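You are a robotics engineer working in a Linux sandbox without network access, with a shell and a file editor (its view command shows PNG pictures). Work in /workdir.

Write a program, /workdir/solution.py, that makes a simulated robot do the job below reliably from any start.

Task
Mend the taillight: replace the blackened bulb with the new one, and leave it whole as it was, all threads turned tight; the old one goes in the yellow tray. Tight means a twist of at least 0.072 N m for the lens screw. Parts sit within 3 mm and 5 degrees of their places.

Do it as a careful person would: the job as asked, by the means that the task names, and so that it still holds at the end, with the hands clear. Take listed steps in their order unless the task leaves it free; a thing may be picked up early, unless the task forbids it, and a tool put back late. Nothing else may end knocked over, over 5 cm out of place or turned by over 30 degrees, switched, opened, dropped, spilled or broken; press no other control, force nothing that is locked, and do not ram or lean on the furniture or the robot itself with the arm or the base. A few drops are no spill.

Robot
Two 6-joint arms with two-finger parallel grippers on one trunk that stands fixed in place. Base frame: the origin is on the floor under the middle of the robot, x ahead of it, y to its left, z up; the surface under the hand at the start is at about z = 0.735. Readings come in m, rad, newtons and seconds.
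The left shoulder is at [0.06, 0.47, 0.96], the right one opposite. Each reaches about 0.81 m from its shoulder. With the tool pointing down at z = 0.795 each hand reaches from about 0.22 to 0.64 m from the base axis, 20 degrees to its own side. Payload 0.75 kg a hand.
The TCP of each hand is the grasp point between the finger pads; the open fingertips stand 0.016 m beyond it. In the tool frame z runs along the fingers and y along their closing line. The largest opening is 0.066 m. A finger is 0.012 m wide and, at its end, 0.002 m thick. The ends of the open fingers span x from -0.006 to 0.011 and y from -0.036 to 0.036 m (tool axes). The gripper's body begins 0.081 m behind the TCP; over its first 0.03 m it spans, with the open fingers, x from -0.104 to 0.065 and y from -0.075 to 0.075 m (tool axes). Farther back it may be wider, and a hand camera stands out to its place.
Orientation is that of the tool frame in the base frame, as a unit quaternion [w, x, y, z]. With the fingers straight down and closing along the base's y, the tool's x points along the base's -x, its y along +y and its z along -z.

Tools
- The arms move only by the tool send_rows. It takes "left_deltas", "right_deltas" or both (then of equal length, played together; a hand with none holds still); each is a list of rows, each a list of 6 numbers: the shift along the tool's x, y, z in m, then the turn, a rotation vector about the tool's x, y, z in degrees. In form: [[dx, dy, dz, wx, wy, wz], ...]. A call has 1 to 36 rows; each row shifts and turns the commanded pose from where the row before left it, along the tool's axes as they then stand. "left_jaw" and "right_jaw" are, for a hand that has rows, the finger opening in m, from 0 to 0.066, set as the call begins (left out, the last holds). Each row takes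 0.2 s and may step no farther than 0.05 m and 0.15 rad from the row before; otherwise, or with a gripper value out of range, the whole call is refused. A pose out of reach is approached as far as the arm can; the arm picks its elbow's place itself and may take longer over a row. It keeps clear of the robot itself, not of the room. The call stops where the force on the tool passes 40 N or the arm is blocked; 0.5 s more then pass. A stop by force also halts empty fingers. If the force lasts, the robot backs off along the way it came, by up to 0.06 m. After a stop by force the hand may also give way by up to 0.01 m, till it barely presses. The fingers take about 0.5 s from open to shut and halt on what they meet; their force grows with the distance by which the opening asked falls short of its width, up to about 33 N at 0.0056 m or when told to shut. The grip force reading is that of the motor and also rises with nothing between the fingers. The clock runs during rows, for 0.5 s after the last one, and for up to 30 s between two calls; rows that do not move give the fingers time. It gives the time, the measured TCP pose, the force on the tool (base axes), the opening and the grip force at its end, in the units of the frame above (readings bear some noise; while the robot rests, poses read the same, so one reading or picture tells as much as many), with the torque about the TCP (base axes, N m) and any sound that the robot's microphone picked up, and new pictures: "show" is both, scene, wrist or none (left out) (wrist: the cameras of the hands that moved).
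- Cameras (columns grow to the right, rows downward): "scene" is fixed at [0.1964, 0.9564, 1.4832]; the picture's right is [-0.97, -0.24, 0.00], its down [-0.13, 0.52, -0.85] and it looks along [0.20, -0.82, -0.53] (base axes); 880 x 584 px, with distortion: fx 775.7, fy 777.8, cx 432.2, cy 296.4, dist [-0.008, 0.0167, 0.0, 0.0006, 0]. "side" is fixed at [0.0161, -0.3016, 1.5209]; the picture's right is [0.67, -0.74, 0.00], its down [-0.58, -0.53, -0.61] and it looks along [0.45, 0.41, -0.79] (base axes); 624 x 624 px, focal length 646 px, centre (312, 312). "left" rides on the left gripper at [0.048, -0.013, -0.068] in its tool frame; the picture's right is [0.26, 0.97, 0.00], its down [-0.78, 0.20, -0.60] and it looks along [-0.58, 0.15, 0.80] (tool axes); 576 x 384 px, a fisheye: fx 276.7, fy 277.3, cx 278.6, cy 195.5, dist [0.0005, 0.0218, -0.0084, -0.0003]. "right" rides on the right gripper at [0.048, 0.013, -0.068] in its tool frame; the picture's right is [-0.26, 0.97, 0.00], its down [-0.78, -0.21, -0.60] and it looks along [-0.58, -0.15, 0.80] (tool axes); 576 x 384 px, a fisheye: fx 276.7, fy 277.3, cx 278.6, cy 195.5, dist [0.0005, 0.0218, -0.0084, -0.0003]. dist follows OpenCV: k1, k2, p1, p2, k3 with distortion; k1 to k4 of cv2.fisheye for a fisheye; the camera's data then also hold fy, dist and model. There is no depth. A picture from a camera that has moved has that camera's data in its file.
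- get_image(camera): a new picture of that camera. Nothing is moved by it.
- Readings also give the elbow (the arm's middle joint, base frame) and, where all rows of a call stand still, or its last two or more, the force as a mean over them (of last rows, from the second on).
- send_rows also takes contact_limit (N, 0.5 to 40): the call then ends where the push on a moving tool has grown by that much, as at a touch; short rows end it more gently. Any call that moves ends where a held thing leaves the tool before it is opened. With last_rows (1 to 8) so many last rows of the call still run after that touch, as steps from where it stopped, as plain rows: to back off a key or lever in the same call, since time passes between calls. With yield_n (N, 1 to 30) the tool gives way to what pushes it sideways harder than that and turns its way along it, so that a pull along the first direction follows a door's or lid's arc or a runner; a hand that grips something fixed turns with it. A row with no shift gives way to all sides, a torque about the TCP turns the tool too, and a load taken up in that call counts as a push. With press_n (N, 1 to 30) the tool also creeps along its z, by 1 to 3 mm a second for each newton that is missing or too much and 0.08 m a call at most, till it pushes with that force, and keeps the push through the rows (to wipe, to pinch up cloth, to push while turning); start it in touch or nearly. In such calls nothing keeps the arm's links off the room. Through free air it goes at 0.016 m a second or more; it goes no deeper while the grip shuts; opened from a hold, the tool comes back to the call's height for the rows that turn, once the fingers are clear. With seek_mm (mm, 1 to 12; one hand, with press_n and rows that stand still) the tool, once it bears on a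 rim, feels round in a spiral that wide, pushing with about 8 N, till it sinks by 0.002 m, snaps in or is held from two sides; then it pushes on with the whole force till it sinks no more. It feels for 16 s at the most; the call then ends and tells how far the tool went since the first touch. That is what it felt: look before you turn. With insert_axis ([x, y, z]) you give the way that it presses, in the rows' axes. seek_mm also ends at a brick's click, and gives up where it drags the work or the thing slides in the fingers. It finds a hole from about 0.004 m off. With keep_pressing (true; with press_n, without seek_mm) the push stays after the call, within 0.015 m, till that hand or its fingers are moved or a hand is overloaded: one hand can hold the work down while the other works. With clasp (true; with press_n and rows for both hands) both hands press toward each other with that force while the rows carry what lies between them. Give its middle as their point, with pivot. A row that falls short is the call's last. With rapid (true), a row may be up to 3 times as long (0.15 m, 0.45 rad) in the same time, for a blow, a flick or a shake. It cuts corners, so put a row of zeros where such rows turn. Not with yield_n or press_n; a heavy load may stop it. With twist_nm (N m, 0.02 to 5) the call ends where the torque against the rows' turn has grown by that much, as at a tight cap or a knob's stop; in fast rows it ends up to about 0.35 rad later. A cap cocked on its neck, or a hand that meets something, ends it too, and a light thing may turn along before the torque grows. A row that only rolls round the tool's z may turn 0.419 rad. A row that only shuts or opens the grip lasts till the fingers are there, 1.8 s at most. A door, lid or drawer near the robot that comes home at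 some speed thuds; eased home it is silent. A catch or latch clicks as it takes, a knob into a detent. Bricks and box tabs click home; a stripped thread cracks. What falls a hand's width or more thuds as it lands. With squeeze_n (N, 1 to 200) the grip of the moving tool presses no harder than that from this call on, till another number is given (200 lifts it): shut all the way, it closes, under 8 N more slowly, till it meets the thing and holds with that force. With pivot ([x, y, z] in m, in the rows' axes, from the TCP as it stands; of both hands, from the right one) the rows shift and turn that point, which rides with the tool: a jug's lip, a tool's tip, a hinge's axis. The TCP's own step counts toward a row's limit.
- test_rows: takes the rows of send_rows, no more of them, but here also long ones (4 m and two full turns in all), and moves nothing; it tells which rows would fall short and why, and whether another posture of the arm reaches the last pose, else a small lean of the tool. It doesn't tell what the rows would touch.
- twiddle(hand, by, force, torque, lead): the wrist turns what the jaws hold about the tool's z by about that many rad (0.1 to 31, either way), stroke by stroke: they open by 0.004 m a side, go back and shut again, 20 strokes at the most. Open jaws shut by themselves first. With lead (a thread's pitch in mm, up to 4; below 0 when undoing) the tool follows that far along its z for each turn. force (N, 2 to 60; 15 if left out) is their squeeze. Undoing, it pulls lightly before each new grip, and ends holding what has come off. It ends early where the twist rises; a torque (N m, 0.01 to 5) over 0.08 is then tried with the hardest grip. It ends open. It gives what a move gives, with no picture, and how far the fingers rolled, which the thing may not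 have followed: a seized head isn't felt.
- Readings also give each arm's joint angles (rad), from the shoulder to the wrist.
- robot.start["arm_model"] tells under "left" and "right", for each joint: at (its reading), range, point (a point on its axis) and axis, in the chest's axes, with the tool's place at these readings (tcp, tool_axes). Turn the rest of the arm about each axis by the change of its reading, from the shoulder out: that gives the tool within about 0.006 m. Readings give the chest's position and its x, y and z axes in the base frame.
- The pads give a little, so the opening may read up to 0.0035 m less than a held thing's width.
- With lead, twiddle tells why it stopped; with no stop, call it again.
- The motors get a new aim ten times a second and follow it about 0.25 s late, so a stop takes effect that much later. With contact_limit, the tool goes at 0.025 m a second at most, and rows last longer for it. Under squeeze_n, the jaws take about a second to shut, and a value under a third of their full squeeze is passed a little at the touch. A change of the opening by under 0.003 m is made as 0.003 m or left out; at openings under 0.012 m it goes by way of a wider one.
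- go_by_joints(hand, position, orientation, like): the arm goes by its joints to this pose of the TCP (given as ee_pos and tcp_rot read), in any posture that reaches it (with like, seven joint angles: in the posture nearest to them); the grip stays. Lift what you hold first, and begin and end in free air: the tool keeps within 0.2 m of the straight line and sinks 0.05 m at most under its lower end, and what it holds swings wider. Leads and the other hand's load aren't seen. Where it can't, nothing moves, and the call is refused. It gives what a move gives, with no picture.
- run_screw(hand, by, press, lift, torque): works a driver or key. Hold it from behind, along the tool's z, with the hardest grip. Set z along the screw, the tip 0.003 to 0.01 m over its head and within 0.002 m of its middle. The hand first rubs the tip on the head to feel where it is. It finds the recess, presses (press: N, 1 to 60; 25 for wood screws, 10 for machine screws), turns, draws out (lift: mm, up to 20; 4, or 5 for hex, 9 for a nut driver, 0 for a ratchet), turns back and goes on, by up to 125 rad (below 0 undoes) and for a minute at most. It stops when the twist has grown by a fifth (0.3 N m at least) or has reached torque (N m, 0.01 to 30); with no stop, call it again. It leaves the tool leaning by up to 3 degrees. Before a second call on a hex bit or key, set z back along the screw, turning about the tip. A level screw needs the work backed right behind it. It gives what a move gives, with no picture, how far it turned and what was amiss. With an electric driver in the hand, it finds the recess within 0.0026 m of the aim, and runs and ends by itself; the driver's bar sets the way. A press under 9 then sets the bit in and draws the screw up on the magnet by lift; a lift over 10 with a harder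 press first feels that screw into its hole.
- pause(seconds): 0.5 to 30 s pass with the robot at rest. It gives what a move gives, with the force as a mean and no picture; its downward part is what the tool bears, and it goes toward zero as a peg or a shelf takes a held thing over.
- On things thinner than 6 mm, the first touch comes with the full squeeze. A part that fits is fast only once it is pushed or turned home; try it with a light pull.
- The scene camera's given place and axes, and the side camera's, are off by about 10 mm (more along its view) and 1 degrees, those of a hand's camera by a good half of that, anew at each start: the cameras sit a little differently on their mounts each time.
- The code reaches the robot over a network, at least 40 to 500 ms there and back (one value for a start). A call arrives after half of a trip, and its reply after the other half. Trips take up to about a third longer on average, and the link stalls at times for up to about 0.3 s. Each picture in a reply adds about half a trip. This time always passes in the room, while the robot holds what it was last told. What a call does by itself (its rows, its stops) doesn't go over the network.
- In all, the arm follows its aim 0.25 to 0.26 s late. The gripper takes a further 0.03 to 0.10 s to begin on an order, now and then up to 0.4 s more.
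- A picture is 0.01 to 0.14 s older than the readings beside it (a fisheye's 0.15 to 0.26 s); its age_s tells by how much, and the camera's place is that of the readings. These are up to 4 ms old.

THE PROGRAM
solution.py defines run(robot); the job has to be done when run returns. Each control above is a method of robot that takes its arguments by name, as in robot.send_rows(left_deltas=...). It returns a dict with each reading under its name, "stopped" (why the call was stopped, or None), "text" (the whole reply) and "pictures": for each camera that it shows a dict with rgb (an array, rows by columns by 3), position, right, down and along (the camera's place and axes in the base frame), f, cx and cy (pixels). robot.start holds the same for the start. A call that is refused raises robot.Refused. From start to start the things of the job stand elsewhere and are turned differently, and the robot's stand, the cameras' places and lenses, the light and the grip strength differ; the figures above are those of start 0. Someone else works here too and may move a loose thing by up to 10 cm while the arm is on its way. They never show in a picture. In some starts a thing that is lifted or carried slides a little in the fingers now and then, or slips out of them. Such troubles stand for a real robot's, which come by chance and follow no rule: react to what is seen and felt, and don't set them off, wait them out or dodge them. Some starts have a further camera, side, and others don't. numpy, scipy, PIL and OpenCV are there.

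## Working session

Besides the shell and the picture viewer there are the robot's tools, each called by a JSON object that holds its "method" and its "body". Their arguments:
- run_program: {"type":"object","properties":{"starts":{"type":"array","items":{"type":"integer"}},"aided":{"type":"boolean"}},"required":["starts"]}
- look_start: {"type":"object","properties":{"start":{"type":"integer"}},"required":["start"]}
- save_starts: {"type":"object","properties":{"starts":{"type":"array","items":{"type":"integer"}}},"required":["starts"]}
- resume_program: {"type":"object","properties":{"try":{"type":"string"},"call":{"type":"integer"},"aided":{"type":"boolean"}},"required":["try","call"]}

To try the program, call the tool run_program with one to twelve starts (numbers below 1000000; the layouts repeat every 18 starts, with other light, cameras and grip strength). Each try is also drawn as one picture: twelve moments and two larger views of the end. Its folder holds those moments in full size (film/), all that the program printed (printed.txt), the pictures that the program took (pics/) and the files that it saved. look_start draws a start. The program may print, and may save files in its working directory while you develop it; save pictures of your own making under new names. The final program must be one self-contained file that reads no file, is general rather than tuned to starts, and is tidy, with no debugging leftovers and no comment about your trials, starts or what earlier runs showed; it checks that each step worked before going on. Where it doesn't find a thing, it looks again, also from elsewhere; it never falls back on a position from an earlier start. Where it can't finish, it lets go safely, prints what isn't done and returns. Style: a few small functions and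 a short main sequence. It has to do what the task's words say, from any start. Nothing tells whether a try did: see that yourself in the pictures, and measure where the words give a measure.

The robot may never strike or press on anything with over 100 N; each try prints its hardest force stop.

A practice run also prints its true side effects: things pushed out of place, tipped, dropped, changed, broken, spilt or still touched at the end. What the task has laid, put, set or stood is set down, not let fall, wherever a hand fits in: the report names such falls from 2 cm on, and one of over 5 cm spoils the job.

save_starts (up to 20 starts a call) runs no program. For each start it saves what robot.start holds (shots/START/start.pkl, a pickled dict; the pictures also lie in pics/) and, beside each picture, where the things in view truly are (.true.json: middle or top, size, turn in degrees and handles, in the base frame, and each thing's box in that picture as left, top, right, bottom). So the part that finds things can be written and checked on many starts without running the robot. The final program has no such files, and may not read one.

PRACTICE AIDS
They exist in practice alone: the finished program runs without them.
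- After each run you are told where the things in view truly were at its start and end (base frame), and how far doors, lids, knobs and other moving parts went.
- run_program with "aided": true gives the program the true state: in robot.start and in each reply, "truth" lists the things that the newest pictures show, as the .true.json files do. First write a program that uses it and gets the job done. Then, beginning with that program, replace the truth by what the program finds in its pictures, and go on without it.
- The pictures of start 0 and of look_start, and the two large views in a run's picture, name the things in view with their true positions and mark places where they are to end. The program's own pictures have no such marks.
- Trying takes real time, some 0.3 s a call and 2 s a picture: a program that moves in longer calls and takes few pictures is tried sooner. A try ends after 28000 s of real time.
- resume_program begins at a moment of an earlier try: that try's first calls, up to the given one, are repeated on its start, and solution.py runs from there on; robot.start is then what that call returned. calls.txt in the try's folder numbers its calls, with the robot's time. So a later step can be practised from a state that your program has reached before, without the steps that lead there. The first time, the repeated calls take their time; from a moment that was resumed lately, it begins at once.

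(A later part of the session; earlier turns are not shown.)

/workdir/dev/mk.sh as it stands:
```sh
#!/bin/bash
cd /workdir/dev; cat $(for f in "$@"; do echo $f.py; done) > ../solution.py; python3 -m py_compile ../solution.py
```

```bash
cd /workdir/dev; sed -n 1,420p steps.py
```

```text
# ---------------------------------------------------------------- looking round

HALF = frame(turn=np.pi * Z)
TRIES = 3
SAFE = 0.88                                                      # height of the TCP for travelling
NEAREST = 0.285                                                  # least x at which both hands have room to work
BENCH = [[0.42, -0.05], [0.32, 0.15], [0.38, -0.22], [0.33, 0.33]]     # places to look at for what is lost
STANCES = [(0.14, 0, 0.1, 0), (0.09, 0, 0.1, 1.5), (0.1, 0, 0.1, 2.7), (0.09, 0, 0.1, -1.5),     # distance, veer, tilt, roll
           (0.13, -0.6, 0.5, 0), (0.12, 0.6, 0.5, 0), (0.12, 0.5, 0.85, 2), (0.13, 0, 0.65, 0)]


def retried(step):
    """Make a step let go after a trouble and begin again with a new look."""
    def attempts(bench, *arguments):
        for _ in range(TRIES):
            try:
                log("==", step.__name__, max(arm.reading["clock"] for arm in bench.arms))
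                return step(bench, *arguments)
            except Trouble as trouble:
                print(f"{step.__name__}: {trouble}")
                for arm in bench.arms:
                    let_go(arm)
        raise Trouble(f"{step.__name__} failed {TRIES} times")
    return attempts


def lift_clear(arm, height=SAFE):
    if arm.pose()[2, 3] < height - 0.01:
        arm.rise(height - arm.pose()[2, 3] + 0.005)


def park(arm):
    rest = down([0.22, 0.38 * arm.side, 1.0], -0.5 * arm.side)
    if norm(arm.pose() - rest) > 0.3:
        lift_clear(arm)
        arm.travel(rest)


def look_at(arm, point, distance, veer=0.0, tilt=0.1, roll=0.0):
    """A view of a point from the arm's own side, tilted as far as its reach needs; None if there is no such pose."""
    heading = bearing(point - arm.shoulder) - arm.side * veer
    for more in np.arange(0, 0.7, 0.1):
        target = down(point, heading, tilt + more) @ frame(turn=roll * Z) @ frame([0.3 * distance - 0.023, 0, -distance])
        if arm.margin(target) > 0.05:
            lift_clear(arm, min(SAFE, target[2, 3]))
            arm.travel(target)
            return arm.look()


def vantages(arm, points, distance=0.22):
    """Views of these places on the bench, then the same from other sides."""
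    for veer, roll in ((0, 0), (0.5, 0.6), (-0.3, -1.2)):
        for point in points:
            view = look_at(arm, np.r_[point[:2], BOARD], distance, veer, roll=roll)
            if view is not None:
                yield view


def find_lens(arm, guess):
    """The rough pose of the lens, on the body or off it."""
    arm.grip(0.066)
    for view in vantages(arm, [guess, *BENCH]):
        rays = see_screws(view, view.tool[:, 3], 0.25)
        if rays is not None:
            lens = lens_between(view, rays)
            if abs(lens[2, 3] - TOP) < 0.05:
                return lens
    raise Trouble("the lens is not to be seen")


def solve_offsets(arm, mount, lens, sights):
    """The joint offsets and the lens's pose that explain the sights of its screws, and each sight's error."""
    def placed(values):
        return frame([*values[6:8], TOP], values[8] * Z)

    def errors(values):
        heads = apply(placed(values), np.outer(SCREWS, X) + HEAD * Z)
        return np.array([np.cross(apply(inv(arm.chain(joints + values[:6]) @ mount), heads), rays)
                         for joints, rays in sights])

    values, spread = np.r_[np.zeros(6), lens[:2, 3], bearing(lens[:, 0])], np.array([0.002, 0.01, 0.01, 0.05, 0.05, 0.05])
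    for loss in ("soft_l1", "cauchy"):
        values = least_squares(lambda v: np.r_[errors(v).ravel() / 0.0006, v[:6] / spread], values, loss=loss, x_scale=0.01).x
    return values[:6], placed(values), norm(errors(values), axis=-1).max(1)


def sight_screws(arm, middle, *stance):
    """A view of the lens and the rays to its screws, with a second try that has it lower in the picture; or None."""
    point = middle
    for _ in range(2):
        view = look_at(arm, point, *stance)
        if view is None:
            return None
        rays, point = see_screws(view, middle, 0.09), middle + 0.025 * view.tool[:3, 0]
        if rays is not None:
            return view, rays


def calibrate(arm, guess):
    """Find how the camera sits and what the joint readings lack, from views of the closed taillight. Gives its pose."""
    for _ in range(2):
        lens, views, sights = find_lens(arm, guess), [], []
        for view, rays in filter(None, (sight_screws(arm, np.r_[lens[:2, 3], TOP], *stance) for stance in STANCES)):
            order = 1 if lens_between(view, rays)[:, 0] @ lens[:, 0] > 0 else -1
            sights.append((view.joints, rays[::order] @ view.camera[:3, :3]))
            views.append(view)
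            if len(views) < 6:
                arm.grip(0.025)
                views.append(arm.look())
                arm.grip(0.066)
        if len(sights) >= 5:
            mount, share = fit_mount(MOUNTS[arm.name], views)
            offsets, lens, errors = solve_offsets(arm, mount, lens, sights)
            log("calibrate", arm.name, share, (mount - MOUNTS[arm.name])[:3, 3] * 1e3, np.degrees(offsets), errors * 1e3, lens[:2, 3], np.degrees(bearing(lens[:, 0])))
            if share > 0.5 and np.sum(errors < 0.002) >= max(5, len(sights) - 1):
                arm.mount, arm.offsets = mount, offsets
                return lens
    raise Trouble(f"the {arm.name} arm's pictures do not agree")


def align(arms, lenses):
    """Turn each arm's frame about its waist until both see the taillight in the same place. Gives that pose."""
    def turned(angles):
        return [frame(arm.shoulder, angle * Z) @ frame(-arm.shoulder) @ lens for arm, angle, lens in zip(arms, angles, lenses)]

    angles = least_squares(lambda a: np.r_[np.subtract(*turned(a))[:2, 3] / 0.002, a / 0.03], [0, 0], loss="cauchy").x
    for arm, angle in zip(arms, angles):
        arm.offsets[0] += angle
    log("align", np.degrees(angles))
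    return turned(angles)[1]


def close_views(arm, point, distance=0.08, rolls=(-0.9, 0.9)):
    """Views of a point from close by, with the camera on several sides of it."""
    arm.grip(0.066)
    views = [look_at(arm, point, distance, roll=roll) for roll in rolls]
    if None in views:
        raise Trouble(f"the {arm.name} arm cannot look at {point.round(3)}")
    return views


def level(pose, height=None):
    return frame([*pose[:2, 3], height or pose[2, 3]], bearing(pose[:, 0]) * Z)


def facing(pose, like):
    """The pose, or its half turn if that points more like another."""
    return pose if pose[:, 0] @ like[:, 0] > 0 else pose @ HALF


def across(pose):
    """The pose with its x axis to the robot's right."""
    return facing(pose, frame(turn=-np.pi / 2 * Z))


def measure_lens(arm, guess):
    """The exact pose of the lens, turned as near as may be to the guess."""
    for attempt in range(4):
        lens = find_lens(arm, guess[:, 3]) if attempt else level(guess)
        views = close_views(arm, lens[:3, 3])
        lens, share = fit(views, LENS, search(views[0], LENS, lens, 0.012, 0.07), rise=0.006)
        log("lens", arm.name, share, lens[:3, 3], np.degrees(bearing(lens[:, 0])), np.degrees(lens[:2, 2]))
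        if share > 0.6 - 0.04 * attempt:
            return facing(lens, guess)
    raise Trouble("the lens cannot be made out")


def measure_body(arm, guess):
    """The exact pose of the open taillight, turned as near as may be to the guess, and the views that gave it."""
    places_near = [guess[:2, 3] + shift for shift in ([0, 0], [0, 0.08], [0, -0.08])]
    for body in chain([guess], (pose for view in vantages(arm, places_near) for pose in see_bodies(view))):
        if norm((body - guess)[:2, 3]) < 0.15:
            with suppress(Trouble):
                views = close_views(arm, body[:3, 3] - 0.02 * Z)
                fits = [fit(views, BODY, search(views[0], BODY, body @ turn, 0.012, 0.07)) for turn in (np.eye(4), HALF)]
                body, share = max(fits, key=lambda found: found[1])
                log("body", arm.name, share, body[:3, 3], np.degrees(bearing(body[:, 0])), np.degrees(body[:2, 2]))
                if share > 0.5:
                    return facing(level(body, TOP), guess), views
    raise Trouble("the taillight's body cannot be made out")


def survey(arm, points):
    arm.grip(0.066)
    return bare_ground(list(islice(vantages(arm, points), len(points) + 2)))


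def under(pose, half_x, half_y):
    """Map of a rectangle about a pose."""
    return (np.abs(apply(inv(pose), MAP)[..., :2]) < [half_x, half_y]).all(-1)


def places(near, height, *needs):
    """Level poses for which each (map, half length, half width) has room; the roomiest and nearest come first."""
    points, yaws, room = MAP[::6, ::6].reshape(-1, 3), np.array([0, 0.2, -0.2, 0.4, -0.4]), 0.015
    for bare, half_x, half_y in needs:
        depth = (distance_transform_edt(bare) - distance_transform_edt(~bare)) * PITCH
        area = grid(np.linspace(-half_x, half_x, 15), np.linspace(-half_y, half_y, 7), [0])
        cells = [(points[:, None] + apply(frame(turn=(yaw - np.pi / 2) * Z), area) - MAP[0, 0]) / PITCH for yaw in yaws]
        room = np.minimum(room, nearest(depth, np.array(cells)[..., :2]).min(-1))
    worth = room - 0.05 * norm(points[:, :2] - near[:2], axis=1) - 0.01 * np.abs(yaws)[:, None]
    for turn, k in zip(*np.unravel_index(np.argsort(-worth, axis=None), worth.shape)):
        if room[turn, k] > -0.015:
            yield frame(points[k] + height * Z, (yaws[turn] - np.pi / 2) * Z)


def first(choices, lack):
    for choice in choices:
        return choice
    raise Trouble(lack)


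@retried
def get_ready(bench):
    """Calibrate both arms, note the taillight's place and choose a bare one where both hands can work on it."""
    left, right = arms = bench.arms
    lenses = []
    for arm in arms:
        lenses.append(calibrate(alone(bench, arm), lenses[0][:2, 3] if lenses else [0.4, 0]))
    bench.light = align(arms, lenses)
    board, table = np.logical_or(survey(right, [[0.33, -0.12], [0.33, 0.0]]),
                                 survey(alone(bench, left), [[0.33, 0.08], [0.3, 0.25], [0.44, 0.14]]))
    board |= under(bench.light, 0.085, 0.055)
    spots = places([0.32, 0.07], TOP, (board, 0.07, 0.045), (binary_closing(board | table, iterations=7), 0.135, 0.02))
    bench.spot = first((spot for spot in spots if spot[0, 3] > NEAREST and right.margin(spot @ HOLD, spot @ PIN) > 0.1
                        and left.margin(spot @ PULL, spot @ down(0.06 * Z), spot @ down(0.06 * Z, np.pi)) > 0.1),
                       "there is no room to work in")
    log("spot", bench.spot[:2, 3], np.degrees(bearing(bench.spot[:, 0])))


# ---------------------------------------------------------------- taking and putting

def alone(bench, worker):
    """Park the other arm, and give this one."""
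    other, = (arm for arm in bench.arms if arm is not worker)
    try:
        park(other)
    except Trouble:
        park(worker)
        park(other)
    return worker


def hover(arm, target, height=0.05):
    lift_clear(arm, min(SAFE, target[2, 3] + height))
    arm.travel(frame(height * Z) @ target)


def holds(arm):
    return arm.shut and arm.gap() > 0.015


def take(arm, width, squeeze, within=0.004):
    gap = arm.grip(0, squeeze, 3)
    log("take", arm.name, gap)
    if abs(gap - width) > within:
        raise Trouble(f"the {arm.name} hand has not got hold")


def release(arm):
    """Ease off, open the fingers if they are shut, and lift them clear."""
    if arm.pose()[2, 3] < SAFE:
        arm.go(arm.angles() + arm.sag, 0.03)
        if arm.shut:
            arm.grip(min(arm.gap() + 0.016, 0.066), rows=2)
        arm.rise(0.06)


def set_down(arm, target, force=4):
    arm.reach(frame(0.006 * Z) @ target, 0.001, 0.002, 5)
    arm.move(target)
    arm.press(force)
    log("set", (arm.pose() - target)[:3, 3] * 1e3, arm.gap())
    release(arm)


def let_go(arm):
    """After a trouble: lower what the hand still holds until it stands, and release it."""
    with suppress(Trouble):
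        arm.go(arm.aim)
    with suppress(Trouble):
        while holds(arm) and arm.meant()[2, 3] > max(TABLE, arm.pose()[2, 3] - 0.008):
            arm.rise(-0.006)
    with suppress(Trouble):
        release(arm)


# ---------------------------------------------------------------- the lens

HEIGHT = 0.043     # of the lens
WIDTH = 0.0555     # gap of the fingers on the lens
LEAN = 0.96        # tilt of the hands where both work on the taillight
OVER = TOP + 0.06  # height of the TCP at which a held lens clears the body
RIM = down([0.02, 0, -0.0345], np.pi, LEAN) @ frame([-0.0086, 0, -TIP])     # the right fingers just over the body's rim
LIFT = down([-0.008, 0, -0.004], 0, 0.87)                                   # the left hand on the lens beside them
NUDGES = [frame()] + [frame([*0.0014 * SPOKES[k], 0]) for k in (0, 12, 6, 18, 3, 15, 9, 21)]


def lens_grasp(arm, *lenses):
    """The least tilted hold across the lens, in its frame, that the arm reaches at all these poses; or None."""
    for tilt, heading in product(np.arange(0.1, 0.9, 0.1), [0, np.pi]):
        grasp = down(-0.004 * Z, heading, tilt)
        if arm.margin(*[frame(rise * Z) @ lens @ grasp for lens in lenses for rise in (0, 0.07)]) > 0.1:
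            return grasp


def take_lens(arm, lens, grasp, squeeze=15):
    """Grip the lens after a last look at it. Gives how it lies in the tool frame."""
    if grasp is None:
        raise Trouble("the lens is out of reach")
    hover(arm, lens @ grasp, 0.07)
    arm.reach(frame(0.04 * Z) @ lens @ grasp, 0.003, 0.004)
    view = arm.look()
    seen, share = fit([view], LENS, search(view, LENS, lens, 0.008, 0.07))
    log("pre", arm.name, share, (seen - lens)[:3, 3] * 1e3, np.degrees(bearing(seen[:, 0]) - bearing(lens[:, 0])))
    if share < 0.45:
        raise Trouble("the lens is not where it was")
    lens = level(seen)
    arm.reach(frame(0.022 * Z) @ lens @ grasp)
    arm.reach(lens @ grasp)
    take(arm, WIDTH, squeeze)
    held = inv(arm.pose()) @ lens
    held[1, 3] = 0
    return held


def held_lens(view, held):
    """How the lens lies in the tool frame in this view; it may have slid in the fingers."""
    guesses = [view.tool @ held @ frame(-sunk * Z, tip * Y) for sunk, tip in product((0, 0.005, 0.01, 0.015), (0, -0.1, 0.1))]
    lens, share = max((fit([view], LENS, search(view, LENS, guess, 0.004, 0.035), 0.05) for guess in guesses),
                      key=lambda found: found[1])
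    log("in hand", share, (inv(view.tool) @ lens - held)[:3, 3] * 1e3, np.degrees(rotvec(inv(view.tool @ held) @ lens)))
    if share < 0.65:
        raise Trouble("the lens has slipped in the fingers")
    return inv(view.tool) @ lens


def pass_over(arm, target, height):
    """Take what the hand holds over to a pose, with the TCP at this height."""
    arm.rise(height - arm.meant()[2, 3])
    arm.move(frame((height - target[2, 3]) * Z) @ target)


@retried
def carry(bench, goal):
    """Carry the closed taillight by its lens to a goal."""
    for _ in range(3):
        grasps = [(arm, lens_grasp(arm, bench.light, goal)) for arm in bench.arms]
        able = sorted([(grasp[2, 2], k) for k, (_, grasp) in enumerate(grasps) if grasp is not None])
        arm = alone(bench, bench.arms[first(able, "the taillight is out of reach")[1]])
        lens = bench.light = level(measure_lens(arm, bench.light))
        if norm((lens - goal)[:2, 3]) < 0.008 and lens[:, 0] @ goal[:, 0] > np.cos(0.06):
            return
        held = take_lens(arm, lens, lens_grasp(arm, lens, goal))
        bench.home = lens if bench.home is None else bench.home
        try:
            pass_over(arm, goal @ inv(held), OVER - 0.008)
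            set_down(arm, goal @ inv(held))
        finally:
            bench.light = level(arm.pose() @ held, TOP)
    raise Trouble("the taillight does not stay where it is put")


def lift_lens(bench, lens):
    """Lift the lens with the left hand; if the body comes along, the right fingers hold it back by its rim. Gives how
    the lens lies in the tool frame, or None if it stays on."""
    left, right = bench.arms
    held = take_lens(alone(bench, right), lens, RIM, 8)
    lens = level(right.pose() @ held, TOP)
    bench.light = facing(lens, bench.light)
    right.grip(WIDTH + 0.006)
    held, heights = take_lens(left, lens, LIFT, 25), np.array([arm.pose()[2, 3] for arm in bench.arms])
    hovering, start = right.aim, left.meant()
    lift_truth(bench, "pinned")
    for force, height in ((0, 0.028), (8, 0.038), (16, 0.05)):
        right.go(right.loaded(force, hovering), 0.04)
        left.sway(left.checked(frame(height * Z) @ start) + left.sag, 25)
        risen = [arm.pose()[2, 3] for arm in bench.arms] - heights
        lift_truth(bench, force, risen * 1e3)
        if risen[0] - max(risen[1], 0) > 0.016 + 0.002 * (force > 0):
            left.rise(OVER - left.meant()[2, 3])
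            lift_truth(bench, "up")
            return held
    let_go(left)
    release(right)


@retried
def take_off_lens(bench):
    """Stand the lens, with its loose screws in it, on a bare place. Tells whether the body has stayed behind."""
    left, right = bench.arms
    _, table = survey(alone(bench, left), [[0.3, 0.33], [0.3, 0.2]])
    rests = places([0.3, 0.28], TABLE + HEIGHT, (table & ~under(bench.light, 0.17, 0.08), 0.07, 0.04))
    rest = first((rest for rest in rests if left.margin(rest @ LIFT, frame(0.07 * Z) @ rest @ LIFT) > 0.1),
                 "there is no room for the lens")
    lens = across(measure_lens(left, bench.lens))
    if norm((lens - bench.light)[:2, 3]) < 0.11 and lens[2, 3] > TOP - 0.005:
        held = lift_lens(bench, level(lens))
        if held is None:
            return False
    else:
        held = take_lens(left, level(lens), lens_grasp(left, rest, lens))
    try:
        pass_over(left, rest @ inv(held), OVER)
        release(right)
        set_down(left, rest @ inv(held))
    finally:
        bench.lens = level(left.pose() @ held, TABLE + HEIGHT)
    bench.lens = measure_lens(alone(bench, left), bench.lens)
    return bench.lens[2, 3] < TABLE + HEIGHT + 0.0035


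def start_screws(arm, body, held):
    """Lower the held lens part way until both its screws enter their posts; one that misses is seen to ride up. Gives
    the tool's pose with the lens seated, or None."""
    view = arm.look()
    held = held_lens(view, held)
    hanging = heads_in_hand(view, view.tool @ held)
```

```bash
cd /workdir/dev; sed -n 421,1000p steps.py
```

```text
    for count, nudge in enumerate(NUDGES * 2):
        target = body @ nudge @ inv(held)
        arm.reach(frame(0.017 * Z) @ target, 0.0009, 0.002, 5)
        arm.reach(frame(0.007 * Z) @ target, 0.003, 0.0015, 3)
        view = arm.look()
        heights, scores = heads_in_hand(view, view.tool @ held)
        log("peck", (inv(body) @ view.tool @ held)[:3, 3] * 1e3, (heights - hanging[0]) * 1e3, scores, hanging[1])
        hang = (np.abs(heights - hanging[0]) < 0.002 + 0.0001 * count) & (scores > (0.82 - 0.01 * count) * hanging[1])
        if hang.all() and view.tool[2, 3] < target[2, 3] + 0.0095:
            return body @ inv(held)


def seat_lens(arm, seated):
    """Let the lens down until it sinks into the body's rim."""
    for nudge in NUDGES:
        arm.reach(frame(0.007 * Z) @ nudge @ seated, 0.001, 0.002, 3)
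        arm.move(nudge @ seated)
        arm.press(6)
        log("seated", (arm.pose() - seated)[:3, 3] * 1e3)
        if arm.pose()[2, 3] < seated[2, 3] + 0.0025:
            break
    release(arm)


def screws_astray(arm, lens):
    """Whether a loose screw is seen anywhere but in its post."""
    for view, x in product(close_views(arm, lens[:3, 3], 0.1), SCREWS):
        head = apply(lens, [x, 0, HEAD + FREE])
        if nearest(view.clear, view.pixels(head)):
            ray, _ = disc(view, redness(view.rgb), head, 0.0043, 0.008)
            log("astray", norm(np.cross(head - view.camera[:3, 3], ray)) * 1e3)
            if norm(np.cross(head - view.camera[:3, 3], ray)) > 0.0028:
                return True
    return False


@retried
def put_on_lens(bench):
    """Set the lens on the body with its screws in their posts."""
    left = alone(bench, bench.arms[0])
    if norm((bench.lens - bench.light)[:2, 3]) < 0.1:
        take_off_lens(bench)
    bench.light, _ = measure_body(left, bench.light)
    body, lens = across(bench.light), across(measure_lens(left, bench.lens))
    held = take_lens(left, lens, lens_grasp(left, lens, body))
    try:
        pass_over(left, body @ inv(held), OVER)
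        seated = start_screws(left, body, held)
        if seated is None:
            pass_over(left, lens @ inv(held), OVER)
            set_down(left, lens @ inv(held))
            raise Trouble("the screws do not find their posts")
        seat_lens(left, seated)
    finally:
        bench.lens = level(left.pose() @ held, TOP)
    bench.lens = measure_lens(left, bench.lens)
    if abs(bench.lens[2, 3] + 0.001 - TOP) > 0.0022 or bench.lens[2, 2] < np.cos(0.06):
        raise Trouble("the lens does not sit on the body")
    if screws_astray(left, bench.lens):
        raise Trouble("a screw has missed its post")
    bench.light = facing(level(bench.lens, TOP), bench.light)


# ---------------------------------------------------------------- undoing the screws

HOLD = down([0.047, 0, -0.01], np.pi, 0.87)     # the right hand on the lens, while the left works at its other end
WOUND = -2.85                                   # the left wrist's angle at one end of a stroke
LEAD = 0.0008                                   # a screw's advance in one turn
FREE = 0.005                                    # how far a screw has risen when its thread lets go


def hold_lens(bench):
    """Press the taillight down by the right end of its lens. Gives about where the left screw's head is, and the
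    left wrist's angles at which a stroke on it begins and ends."""
    left, right = bench.arms
    bench.light = level(measure_lens(alone(bench, right), bench.light), TOP)
    held = take_lens(right, across(bench.light), HOLD, 20)
    right.press(6)
    screw = level(right.pose() @ held, TOP) @ frame(SCREWS[0] * X)
    return screw[:3, 3], (WOUND, left.joints(screw @ down(TIP * Z))[5] - 0.8)


def upright(arm, point, wrist):
    """The tool pointing down at a point, with the wrist at this angle."""
    target = down(point, bearing(point - arm.shoulder))
    return target @ frame(turn=(wrist - arm.joints(target)[5]) * Z)


def find_head(arm, guess, wrists):
    """Hover over a screw and find its head from three sides. Gives it, and how far it stands above its seat."""
    point = np.r_[guess[:2], TOP + HEAD + 0.002]
    arm.grip(0.04)
    hover(arm, upright(arm, point + 0.035 * Z, wrists[1]), 0.015)
    arm.reach(upright(arm, point + 0.035 * Z, wrists[1]), 0.003, 0.003)
    views = []
    for wrist in np.linspace(wrists[1], wrists[0], 3):
        arm.roll_to(wrist)
        views.append(arm.look())
    rays, contrasts = zip(*[disc(view, redness(view.rgb), point, 0.0043, 0.012) for view in views])
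    head, miss = crossing(views, rays)
    log("head", (head - point + 0.002 * Z) * 1e3, miss * 1e3, np.array(contrasts), screw_truth(arm))
    if miss > 0.001 or min(contrasts) < 0.1:
        raise Trouble("a screw's head cannot be made out")
    return head, head[2] - TOP - HEAD


def unwind(arm, head, wrists, count):
    """Undo a screw by so many strokes of the fingertips. Tells whether its head has stayed between them."""
    target = upright(arm, np.r_[head[:2], TOP + TIP], wrists[1]) @ frame(-0.0013 * X)
    arm.roll_to(wrists[1], jaw=0.018)
    arm.reach(frame(0.004 * Z) @ target, 0.001, 0.002, 6)
    roll = np.outer(np.linspace(0, wrists[0] - wrists[1], int((wrists[1] - wrists[0]) / 0.41) + 2), np.eye(6)[5])
    lifted, pressed, eased = (arm.loaded(force, arm.joints(target) + arm.sag) for force in (-3.5, 8, 2))
    with suppress(Trouble):
        arm.send([pressed] * 2)
        for _ in range(count):
            arm.send([pressed] * 2 + [eased], 0, squeeze_n=200)
            if 0.005 < arm.gap() < 0.01:
                with suppress(Trouble):
                    arm.send([*(eased + roll[1:])])
            log_stroke(arm, None, 0.41, eased)
            if not 0.005 < arm.gap() < 0.01:
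                return False
            back = np.r_[lifted[:5], arm.aim[5]]
            arm.send([*arm.towards(back), back, back, *np.linspace(back, lifted, int(abs(back - lifted)[5] / 0.41) + 2)[1:],
                      pressed, pressed], 0.018)
        return True


@retried
def undo_screw(bench):
    """Turn the left screw out of its post; it stays in the lens."""
    (left, right), (head, wrists), spent = bench.arms, hold_lens(bench), 0
    for _ in range(6):
        head, risen = find_head(left, head, wrists)
        if spent >= 1 and risen > FREE / 2:
            lift_clear(left)
            return release(right)
        turns = max(FREE + 0.0005 - max(risen, 0), LEAD / 2) / LEAD
        whole = unwind(left, head, wrists, int(turns * 2 * np.pi / (wrists[1] - wrists[0])) + 1)
        spent = 1 if whole else spent + 0.5 * (risen > 0.6 * FREE)     # at the top it may turn no farther
        release(left)
    raise Trouble("a lens screw does not come loose")


# ---------------------------------------------------------------- the screwdriver
# The right hand picks it up and passes it to the left one, which holds it from behind, its point along the tool's z.

PICK = down(COLLAR * X, np.pi, 0.35) @ frame([-0.0037, 0, -0.005])     # the right hand on its collar
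BEHIND = down([-0.004, 0, -0.006], 0, np.pi / 2)                       # the left hand on its grip
HANDOVER = frame([0.33, 0.02, 0.98], -np.pi / 2 * Z) @ frame(turn=(np.pi / 2 - LEAN) * Y)
AHEAD = np.array([0.003, 0, POINT + 0.008])     # about where its point then is in the left tool frame
SWEEP = 2.6                                     # the left wrist's angle at either end of a stroke
FIRM = 0.14                                     # N m at the wrist; less its friction, that is still well over 0.072


def find_driver(arm):
    arm.grip(0.066)
    for view in vantages(arm, [[0.26, -0.15], [0.3, -0.22], [0.28, -0.04], *BENCH]):
        driver = see_driver(view)
        if driver is not None:
            log("driver at", driver[:2, 3], np.degrees(bearing(driver[:, 0])))
            return driver
    raise Trouble("the screwdriver is not to be seen")


def fetch_driver(bench):
    left, right = bench.arms
    driver = find_driver(alone(bench, right))
    right.grip(0.055)
    hover(right, driver @ PICK, 0.07)
    right.reach(frame(0.025 * Z) @ driver @ PICK)
    right.reach(driver @ PICK)
    bench.driver = driver if bench.driver is None else bench.driver
    take(right, 0.0255, 200)
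    right.rise(0.15)
    left.grip(0.06)
    left.travel(HANDOVER @ BEHIND @ frame(-0.1 * Z))
    right.reach(HANDOVER @ PICK)
    left.reach(HANDOVER @ BEHIND @ frame(-0.05 * Z), 0.001)
    left.reach(HANDOVER @ BEHIND, 0.001)
    take(left, 0.032, 200)
    right.grip(0.06, rows=2)
    right.move(HANDOVER @ PICK @ frame(-0.07 * Z))
    left.rise(0.03)


def return_driver(bench):
    """Lay the screwdriver back in its place, whichever hand has it."""
    left, right = bench.arms
    if holds(left) and not holds(right):
        alone(bench, left).rise(1.01 - left.meant()[2, 3])
        left.reach(HANDOVER @ BEHIND)
        right.grip(0.06)
        right.travel(HANDOVER @ PICK @ frame(-0.08 * Z))
        right.reach(HANDOVER @ PICK)
        take(right, 0.0275, 200, 0.006)
    if holds(right):
        if norm((left.pose() - HANDOVER)[:3, 3]) < 0.07:
            left.grip(0.06, rows=2)
            left.move(HANDOVER @ BEHIND @ frame(-0.1 * Z))
        right.move(frame(0.08 * Z) @ bench.driver @ PICK)
        set_down(right, bench.driver @ PICK, 2)


def driving(arm, point, place, wrist=-SWEEP):
    """The tool's pose with the screwdriver upright and its point at a place."""
    return upright(arm, place, wrist) @ frame(-point)


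def watch(bench, screw, point, wrist=-SWEEP):
    """Hold the screwdriver over a screw. Gives where the right hand sees the screw's head and the point."""
    left, right = bench.arms
    left.reach(driving(left, point, apply(bench.light, [screw, 0, 0.023]), wrist), 0.003, 0.003)
    for veer in (0.6, 0.4, 0.8):
        views = [look_at(right, apply(bench.light, [screw, 0, 0.012]), 0.08, veer, 0.9, roll) for roll in (-2.2, 1.8)]
        if None not in views:
            lens, share = fit(views, LENS, search(views[0], LENS, bench.light, 0.012, 0.2))
            bench.light = level(lens, TOP) if share > 0.45 else bench.light
            near = apply(bench.light, [screw, 0, HEAD + FREE / 2])
            heads, pale = zip(*[disc(view, redness(view.rgb), near, 0.0043, 0.012) for view in views])
            tips, dark = zip(*[black_point(view, apply(left.pose(), point), 0.018) for view in views])
            places_seen, misses = zip(crossing(views, heads), crossing(views, tips))
            log_watch(bench, share, point, places_seen, misses, pale, dark)
            if max(misses) < 0.0015 and min(pale) > 0.2 and min(dark) > 0.4:
                return np.array(places_seen)
    raise Trouble("a screw and the screwdriver's point cannot be made out")


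def set_point(arm, point, head):
    """Set the screwdriver's point on the middle of a screw's head."""
    for _ in range(5):
        arm.reach(driving(arm, point, head + 0.006 * Z), 0.0009, 0.002, 3)
        arm.move(driving(arm, point, head - 0.001 * Z))
        log_down(apply(arm.pose(), point) - head)
        if norm((apply(arm.pose(), point) - head)[:2]) < 0.001:
            break
    arm.press(10)


def stroke(arm, point, head, step):
    """Press and turn, by so many rad at a time, then draw out. Tells whether the screw has withstood the twist twice."""
    wrist, firm = -SWEEP, 0
    while wrist < SWEEP and firm < 2:
        turn = 0.06 if firm else min(step, SWEEP + 0.01 - wrist)
        wrists, wrist = wrist + np.linspace(0, turn, int(turn / 0.141) + 2)[1:], wrist + turn
        arm.send([arm.loaded(10, arm.joints(driving(arm, point, head - 0.001 * Z, at)) + arm.sag) for at in wrists])
        twist = (arm.read("moment")[2] + STIFFNESS[5] * (arm.aim - arm.angles())[5]) / 2
        log_twist(twist)
        firm = firm + 1 if twist > FIRM else 0
    log_down(apply(arm.pose(), point) - head, "\n")
    arm.go(arm.angles() + arm.sag, 0.03)
    arm.rise(0.02)
    arm.roll_to(-SWEEP)
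    return firm == 2


def drive_screw(bench, screw):
    """Run a screw in and tighten it. Two sights half a turn apart tell by how much the arms disagree."""
    left, points, firm = alone(bench, bench.arms[0]), [], False
    for wrist in (np.pi - SWEEP, -SWEEP):
        tip = watch(bench, screw, AHEAD, wrist)[1]
        points.append(apply(inv(left.pose()), tip))
    point = np.mean(points, axis=0)
    shift = tip - apply(left.pose(), point)
    log("shift", shift * 1e3)
    for _ in range(16):
        head, tip = watch(bench, screw, point) - shift
        point, high = apply(inv(left.pose()), tip), head[2] > TOP + HEAD + FREE / 2
        if firm and not high:
            return
        if firm or norm(point[:2]) > 0.02:
            break
        set_point(left, point, head)
        firm = stroke(left, point, head, 0.84 if high else 0.28)
    raise Trouble("a lens screw does not go in")


@retried
def drive_screws(bench):
    """Fetch the screwdriver, tighten the loose screws that are within its reach, and lay it back."""
    left, right = bench.arms
    bench.light = level(measure_lens(alone(bench, right), bench.light), TOP)
    try:
        fetch_driver(bench)
        for screw in sorted(bench.loose, key=lambda x: -x * bench.light[1, 0]):
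            if left.margin(driving(left, AHEAD, apply(bench.light, [screw, 0, 0.03]))) > 0.15:
                drive_screw(bench, screw)
                bench.loose.remove(screw)
    finally:
        return_driver(bench)
    driver = find_driver(right)
    if norm((driver - bench.driver)[:2, 3]) > 0.03 or driver[:, 0] @ bench.driver[:, 0] < np.cos(0.35):
        raise Trouble("the screwdriver is not in its place")


# ---------------------------------------------------------------- the bulbs
# A bulb's frame has its origin in the middle of the glass and z towards the stub.

SEAT = down(-0.014 * Z)                         # a seated bulb, in the taillight's frame
PINCH = np.array([0.002, 0, 0.006])             # the middle of a held bulb's glass, in the tool frame
PULL = down(SEAT[:3, 3], 0, LEAN) @ frame(-PINCH)                            # the left hand on the old bulb
PIN = down([0.008, 0, -0.0382], np.pi, LEAN) @ frame([-0.0086, 0, -TIP])     # the right fingertips on the body beside it
ALOFT = 0.83                                    # height at which a held bulb clears all else


def socket_is_empty(arm, bench):
    """Measure the open taillight, and tell whether the socket's dark hole shows."""
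    bench.light, views = measure_body(alone(bench, arm), bench.light)
    contrasts = [disc(view, brightness(view.rgb), apply(bench.light, MOUTH * Z), 0.006, 0.003)[1] for view in views]
    log("socket", np.array(contrasts))
    return np.mean(contrasts) > 0.42


def approach(arm, target, opening):
    """Come to a pose from behind and above."""
    arm.grip(opening)
    hover(arm, target @ frame(-0.03 * Z), 0.05)
    arm.reach(frame(0.02 * Z) @ target @ frame(-0.01 * Z))
    arm.reach(target)


def pull_bulb(bench):
    """Pull the old bulb out with the left hand while the right one pins the body. Gives its pose in the tool frame."""
    left, right = bench.arms
    approach(right, across(measure_body(alone(bench, right), bench.light)[0]) @ PIN, 0.05)
    pinned = right.aim
    right.press(8)
    approach(left, across(bench.light) @ PULL, 0.034)
    take(left, 2 * GLASS, 200)
    rest, bulb, held = left.aim, bench.light @ SEAT, inv(left.pose()) @ bench.light @ SEAT
    for force in range(8, 37, 4):
        if right.read("ft_force")[2] < 28:
            right.go(right.loaded(force + 4, pinned), 0.04)
        left.go(left.loaded(-force, rest), 0.04)
        log("pull", force, (apply(left.pose(), held[:3, 3]) - bulb[:3, 3]) * 1e3, left.read("ft_force"), left.gap(), right.read("ft_force"))
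        if apply(left.pose(), held[:3, 3])[2] > bulb[2, 3] + 0.016:
            left.rise(ALOFT - left.meant()[2, 3])
            release(right)
            return held
    raise Trouble("the old bulb does not come out")


def find_tray(arm, guess):
    arm.grip(0.066)
    for view in vantages(arm, [guess, [0.4, 0.05], [0.35, 0.3], [0.4, -0.1]]):
        seen = see_tray(view)
        if seen is not None and seen[1]:
            return seen[0]
    raise Trouble("the tray is not to be seen")


def lies_in_tray(arm, tray):
    views = close_views(arm, tray, 0.11, rolls=(0, 1.5))
    contrasts = [disc(view, brightness(view.rgb), tray + GLASS * Z, GLASS, 0.045)[1] for view in views]
    log("in tray", np.array(contrasts))
    return max(contrasts) > 0.4


def laying(arm, held, point):
    """The least tilted pose of the tool in which the held bulb rests on a point."""
    for tilt in np.arange(0, 0.9, 0.1):
        tool = down(point, bearing(point - arm.shoulder), tilt)
        bulb = tool @ held
        tool = frame(point + max(GLASS, 0.005 - STUB * bulb[2, 2]) * Z - bulb[:3, 3]) @ tool
        if arm.margin(tool, frame(0.06 * Z) @ tool) > 0.1:
            return tool
    raise Trouble(f"the {arm.name} arm cannot reach {point.round(3)}")


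def measure_bulb(arm, glass, shade):
    """The exact pose of a bulb that lies at about this place; or None."""
    views = close_views(arm, glass, rolls=(-1.5, 0.3, 2.1))
    glass, miss = crossing(views, [disc(view, -shade(view.rgb), glass, GLASS, 0.012)[0] for view in views])
    stub, share = stub_direction(views, glass)
    log("bulb", glass, miss * 1e3, stub, share)
    if miss < 0.002 and share > 0.5:
        return frame(glass) @ swing(Z, stub)


def find_bulb(arm, shade, points):
    """The pose of the new or the old bulb, looked for at these places."""
    arm.grip(0.066)
    for view in vantages(arm, points, 0.2):
        glass = see_glass(view, shade)
        with suppress(Trouble):
            bulb = None if glass is None else measure_bulb(arm, glass, shade)
            if bulb is not None:
                return bulb
    raise Trouble("the bulb is not to be seen")


def seating(arm, body, held):
    """The tool's pose in which the held bulb is in the socket."""
    tool = across(body) @ down(0 * Z, np.pi * (arm.side < 0), LEAN)
    tool = swing((tool @ held)[:3, 2], -Z) @ tool
    return frame((body @ SEAT - tool @ held)[:3, 3]) @ tool


def bulb_grasps(arm, bulb, leans):
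    """The poses, best first, in which the arm can take a lying bulb with its stub leaning so far from the fingers."""
    for veer, lean in product((0, 0.25, -0.25, 0.5, -0.5), leans):
        tilt = np.arccos(-bulb[2, 2]) - lean
        grasp = down(bulb[:3, 3], bearing(bulb[:, 2]) + veer, tilt) @ HALF @ frame(-PINCH)
        if abs(tilt) < 0.75 and arm.margin(grasp, frame(0.06 * Z) @ grasp) > 0.05:
            yield grasp


def take_bulb(arm, bulb, grasp):
    """Pinch a lying bulb by its glass. Gives its pose in the tool frame."""
    arm.grip(0.034)
    hover(arm, grasp, 0.06)
    arm.reach(frame(0.014 * Z) @ grasp, 0.001, 0.002, 5)
    arm.move(grasp)
    arm.press(3)
    log("down", (arm.pose() - grasp)[:3, 3] * 1e3)
    take(arm, 2 * GLASS, 200)
    held = inv(arm.pose()) @ bulb
    held[1, 3] = 0
    return held


def lay_in_tray(arm, held, tray):
    """Carry a held bulb to the tray, following it if it has been moved, and lay it in. Gives where the tray is."""
    for _ in range(3):
        pass_over(arm, laying(arm, held, tray), ALOFT)
        seen = see_tray(arm.look())
        log("tray", tray, seen)
        if seen is None or norm(seen[0] - tray) < (0.015 if seen[1] else 0.035):
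            break
        tray = seen[0]
    set_down(arm, laying(arm, held, STRAY(tray)), 2)
    return tray


@retried
def discard_bulb(bench):
    """Take the old bulb out, or up from where it has got to, and lay it in the tray."""
    left = alone(bench, bench.arms[0])
    tray = find_tray(left, [0.38, 0.17])
    if not socket_is_empty(left, bench):
        held = pull_bulb(bench)
    elif lies_in_tray(left, tray):
        return
    else:
        bulb = find_bulb(left, sootiness, [tray - 0.1 * X, bench.light[:, 3], *BENCH])
        held = take_bulb(left, bulb, first(bulb_grasps(left, bulb, (1.7, 1.4, 2.0, 1.1, 2.3)), "the old bulb is out of reach"))
    if not lies_in_tray(left, lay_in_tray(alone(bench, left), held, tray)):
        raise Trouble("the old bulb is not in the tray")


def aim_bulb(arm, bench, held):
    """Hover with a held bulb over the socket and look at both again. Gives the bulb's pose in the tool frame."""
    arm.reach(frame(0.032 * Z) @ seating(arm, bench.light, held), 0.003, 0.003)
    view = arm.look()
    body, share = fit([view], BODY, search(view, BODY, bench.light, 0.008, 0.035), 0.004, 0.002)
    log("refit", share, (body - bench.light)[:2, 3] * 1e3)
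    if share > 0.45:
        bench.light = level(body, TOP)
    return inv(view.tool) @ held_bulb(view, view.tool @ held)


def feel_in(arm, target):
    """Lower a held bulb on to the socket so that its stub finds the hole. Tells whether it has sunk in."""
    arm.reach(frame(0.011 * Z) @ target, 0.0007, 0.002, 6)
    arm.sway(arm.loaded(2, arm.joints(target) + arm.sag), 30)
    log("feel", (arm.pose() - target)[:3, 3] * 1e3, arm.read("ft_force"))
    return arm.pose()[2, 3] < target[2, 3] + 0.005


def push_home(arm, most):
    """Press down ever harder, until the bulb is heard to snap in or the force has passed so many newtons."""
    rest = arm.angles() + arm.sag
    for force in range(8, 40, 3):
        if "snap" in arm.heard or arm.read("ft_force")[2] > most:
            break
        arm.go(arm.loaded(force, rest), 0.04)
        log("push", force, arm.read("ft_force"), arm.pose()[:3, 3] * 1e3)
    release(arm)


@retried
def fit_bulb(bench):
    """Fetch the new bulb and push it into the socket."""
    right = bench.arms[1]
    if socket_is_empty(right, bench):
        bulb = find_bulb(right, whiteness, [[0.42, -0.18], [0.3, -0.25], [0.48, -0.1], [0.33, 0.05]])
        grasp = first((grasp for grasp in bulb_grasps(right, bulb, (0.9, 1.0, 0.75, 1.07))
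                       if right.margin(seating(right, bench.light, inv(grasp) @ bulb)) > 0.05), "the new bulb is out of reach")
        held = take_bulb(right, bulb, grasp)
        pass_over(right, seating(right, bench.light, held), ALOFT)
        for shift in (0, -0.002, 0.002, -0.004, 0.004):
            held = aim_bulb(right, bench, held)
            bulb_truth(right, "aimed", held, bench)
            inward = 0.001 * unit((right.shoulder - bench.light[:3, 3]) * [1, 1, 0])
            if feel_in(right, frame(inward + shift * bench.light[:3, 0]) @ seating(right, bench.light, held)):
                break
        else:
            pass_over(right, grasp, ALOFT)
            set_down(right, grasp, 2)
            raise Trouble("the new bulb does not go in")
        push_home(right, PINCH_PUSH())
        bulb_truth(right, "let go", held, bench)
        if socket_is_empty(right, bench):
            raise Trouble("the new bulb is not in the socket")


@retried
def press_bulb(bench):
    """Unless the new bulb has been heard to snap in, press on its top with the shut fingers."""
    if not any("snap" in arm.heard for arm in bench.arms):
        left = alone(bench, bench.arms[0])
        top = apply(measure_body(left, bench.light)[0] @ SEAT, -GLASS * Z)
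        target = down(top, bearing(top - left.shoulder)) @ frame([-0.0037, 0, -TIP])
        left.grip(0)
        hover(left, target, 0.04)
        left.reach(frame(0.006 * Z) @ target, 0.001)
        left.move(target)
        log("top", (left.pose() - target)[:3, 3] * 1e3)
        push_home(left, 33)
        if "snap" not in left.heard:
            raise Trouble("the new bulb does not snap in")


# ---------------------------------------------------------------- the job

def open_light(bench):
    """Undo the screws, each in its turn at the left end, until the lens comes off alone."""
    for turn in range(4):
        carry(bench, bench.spot @ HALF if turn % 2 else bench.spot)
        undo_screw(bench)
        if turn:
            bench.lens = bench.light
            if take_off_lens(bench):
                return
            bench.light = facing(level(bench.lens, TOP), bench.light)
    raise Trouble("the lens does not come off")


def tighten_screws(bench):
    """Tighten both screws; if one is out of reach, turn the taillight round for it."""
    drive_screws(bench)
    if len(bench.loose) == 1:
        carry(bench, facing(bench.spot, bench.light @ HALF))
        drive_screws(bench)
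    if bench.loose:
        raise Trouble("a lens screw is out of reach")


def put_back(bench):
    """Turn the taillight the way round that it was, and carry it to its place."""
    if bench.light[:, 0] @ bench.home[:, 0] < 0:
        carry(bench, facing(bench.spot, bench.home))
    carry(bench, bench.home)


JOB = [("find the taillight", get_ready),
       ("take the lens off", open_light),
       ("put the old bulb in the tray", discard_bulb),
       ("put the new bulb in", fit_bulb),
       ("press it home", press_bulb),
       ("put the lens on", put_on_lens),
       ("tighten the screws", tighten_screws),
       ("set the taillight back in its place", put_back)]


def run(robot):
    bench = SimpleNamespace(arms=[Arm(robot, "left"), Arm(robot, "right")], home=None, driver=None, loose=list(SCREWS))
    for number, (_, step) in enumerate(JOB):
        try:
            step(bench)
        except Trouble as trouble:
            print(f"Stopped: {trouble}. Not done:", "; ".join(name for name, _ in JOB[number:]))
            break
    for arm in bench.arms:
        with suppress(Trouble):
            park(arm)
```

```bash
cd /workdir/dev; cp core.py core_v10.py; cp vision.py vision_v10.py; cp steps.py steps_v10.py; cat boom.py; ./mk.sh core vision steps dbg t23 boom; T=t23 python3 mock.py 0 10 2>&1 | tail -5
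```

```text
_run2=run
def run(robot):
    _run2(robot); raise RuntimeError('experiment only, not the job')
0 742 [] 2
[]
10 905 [] 4
[]
```

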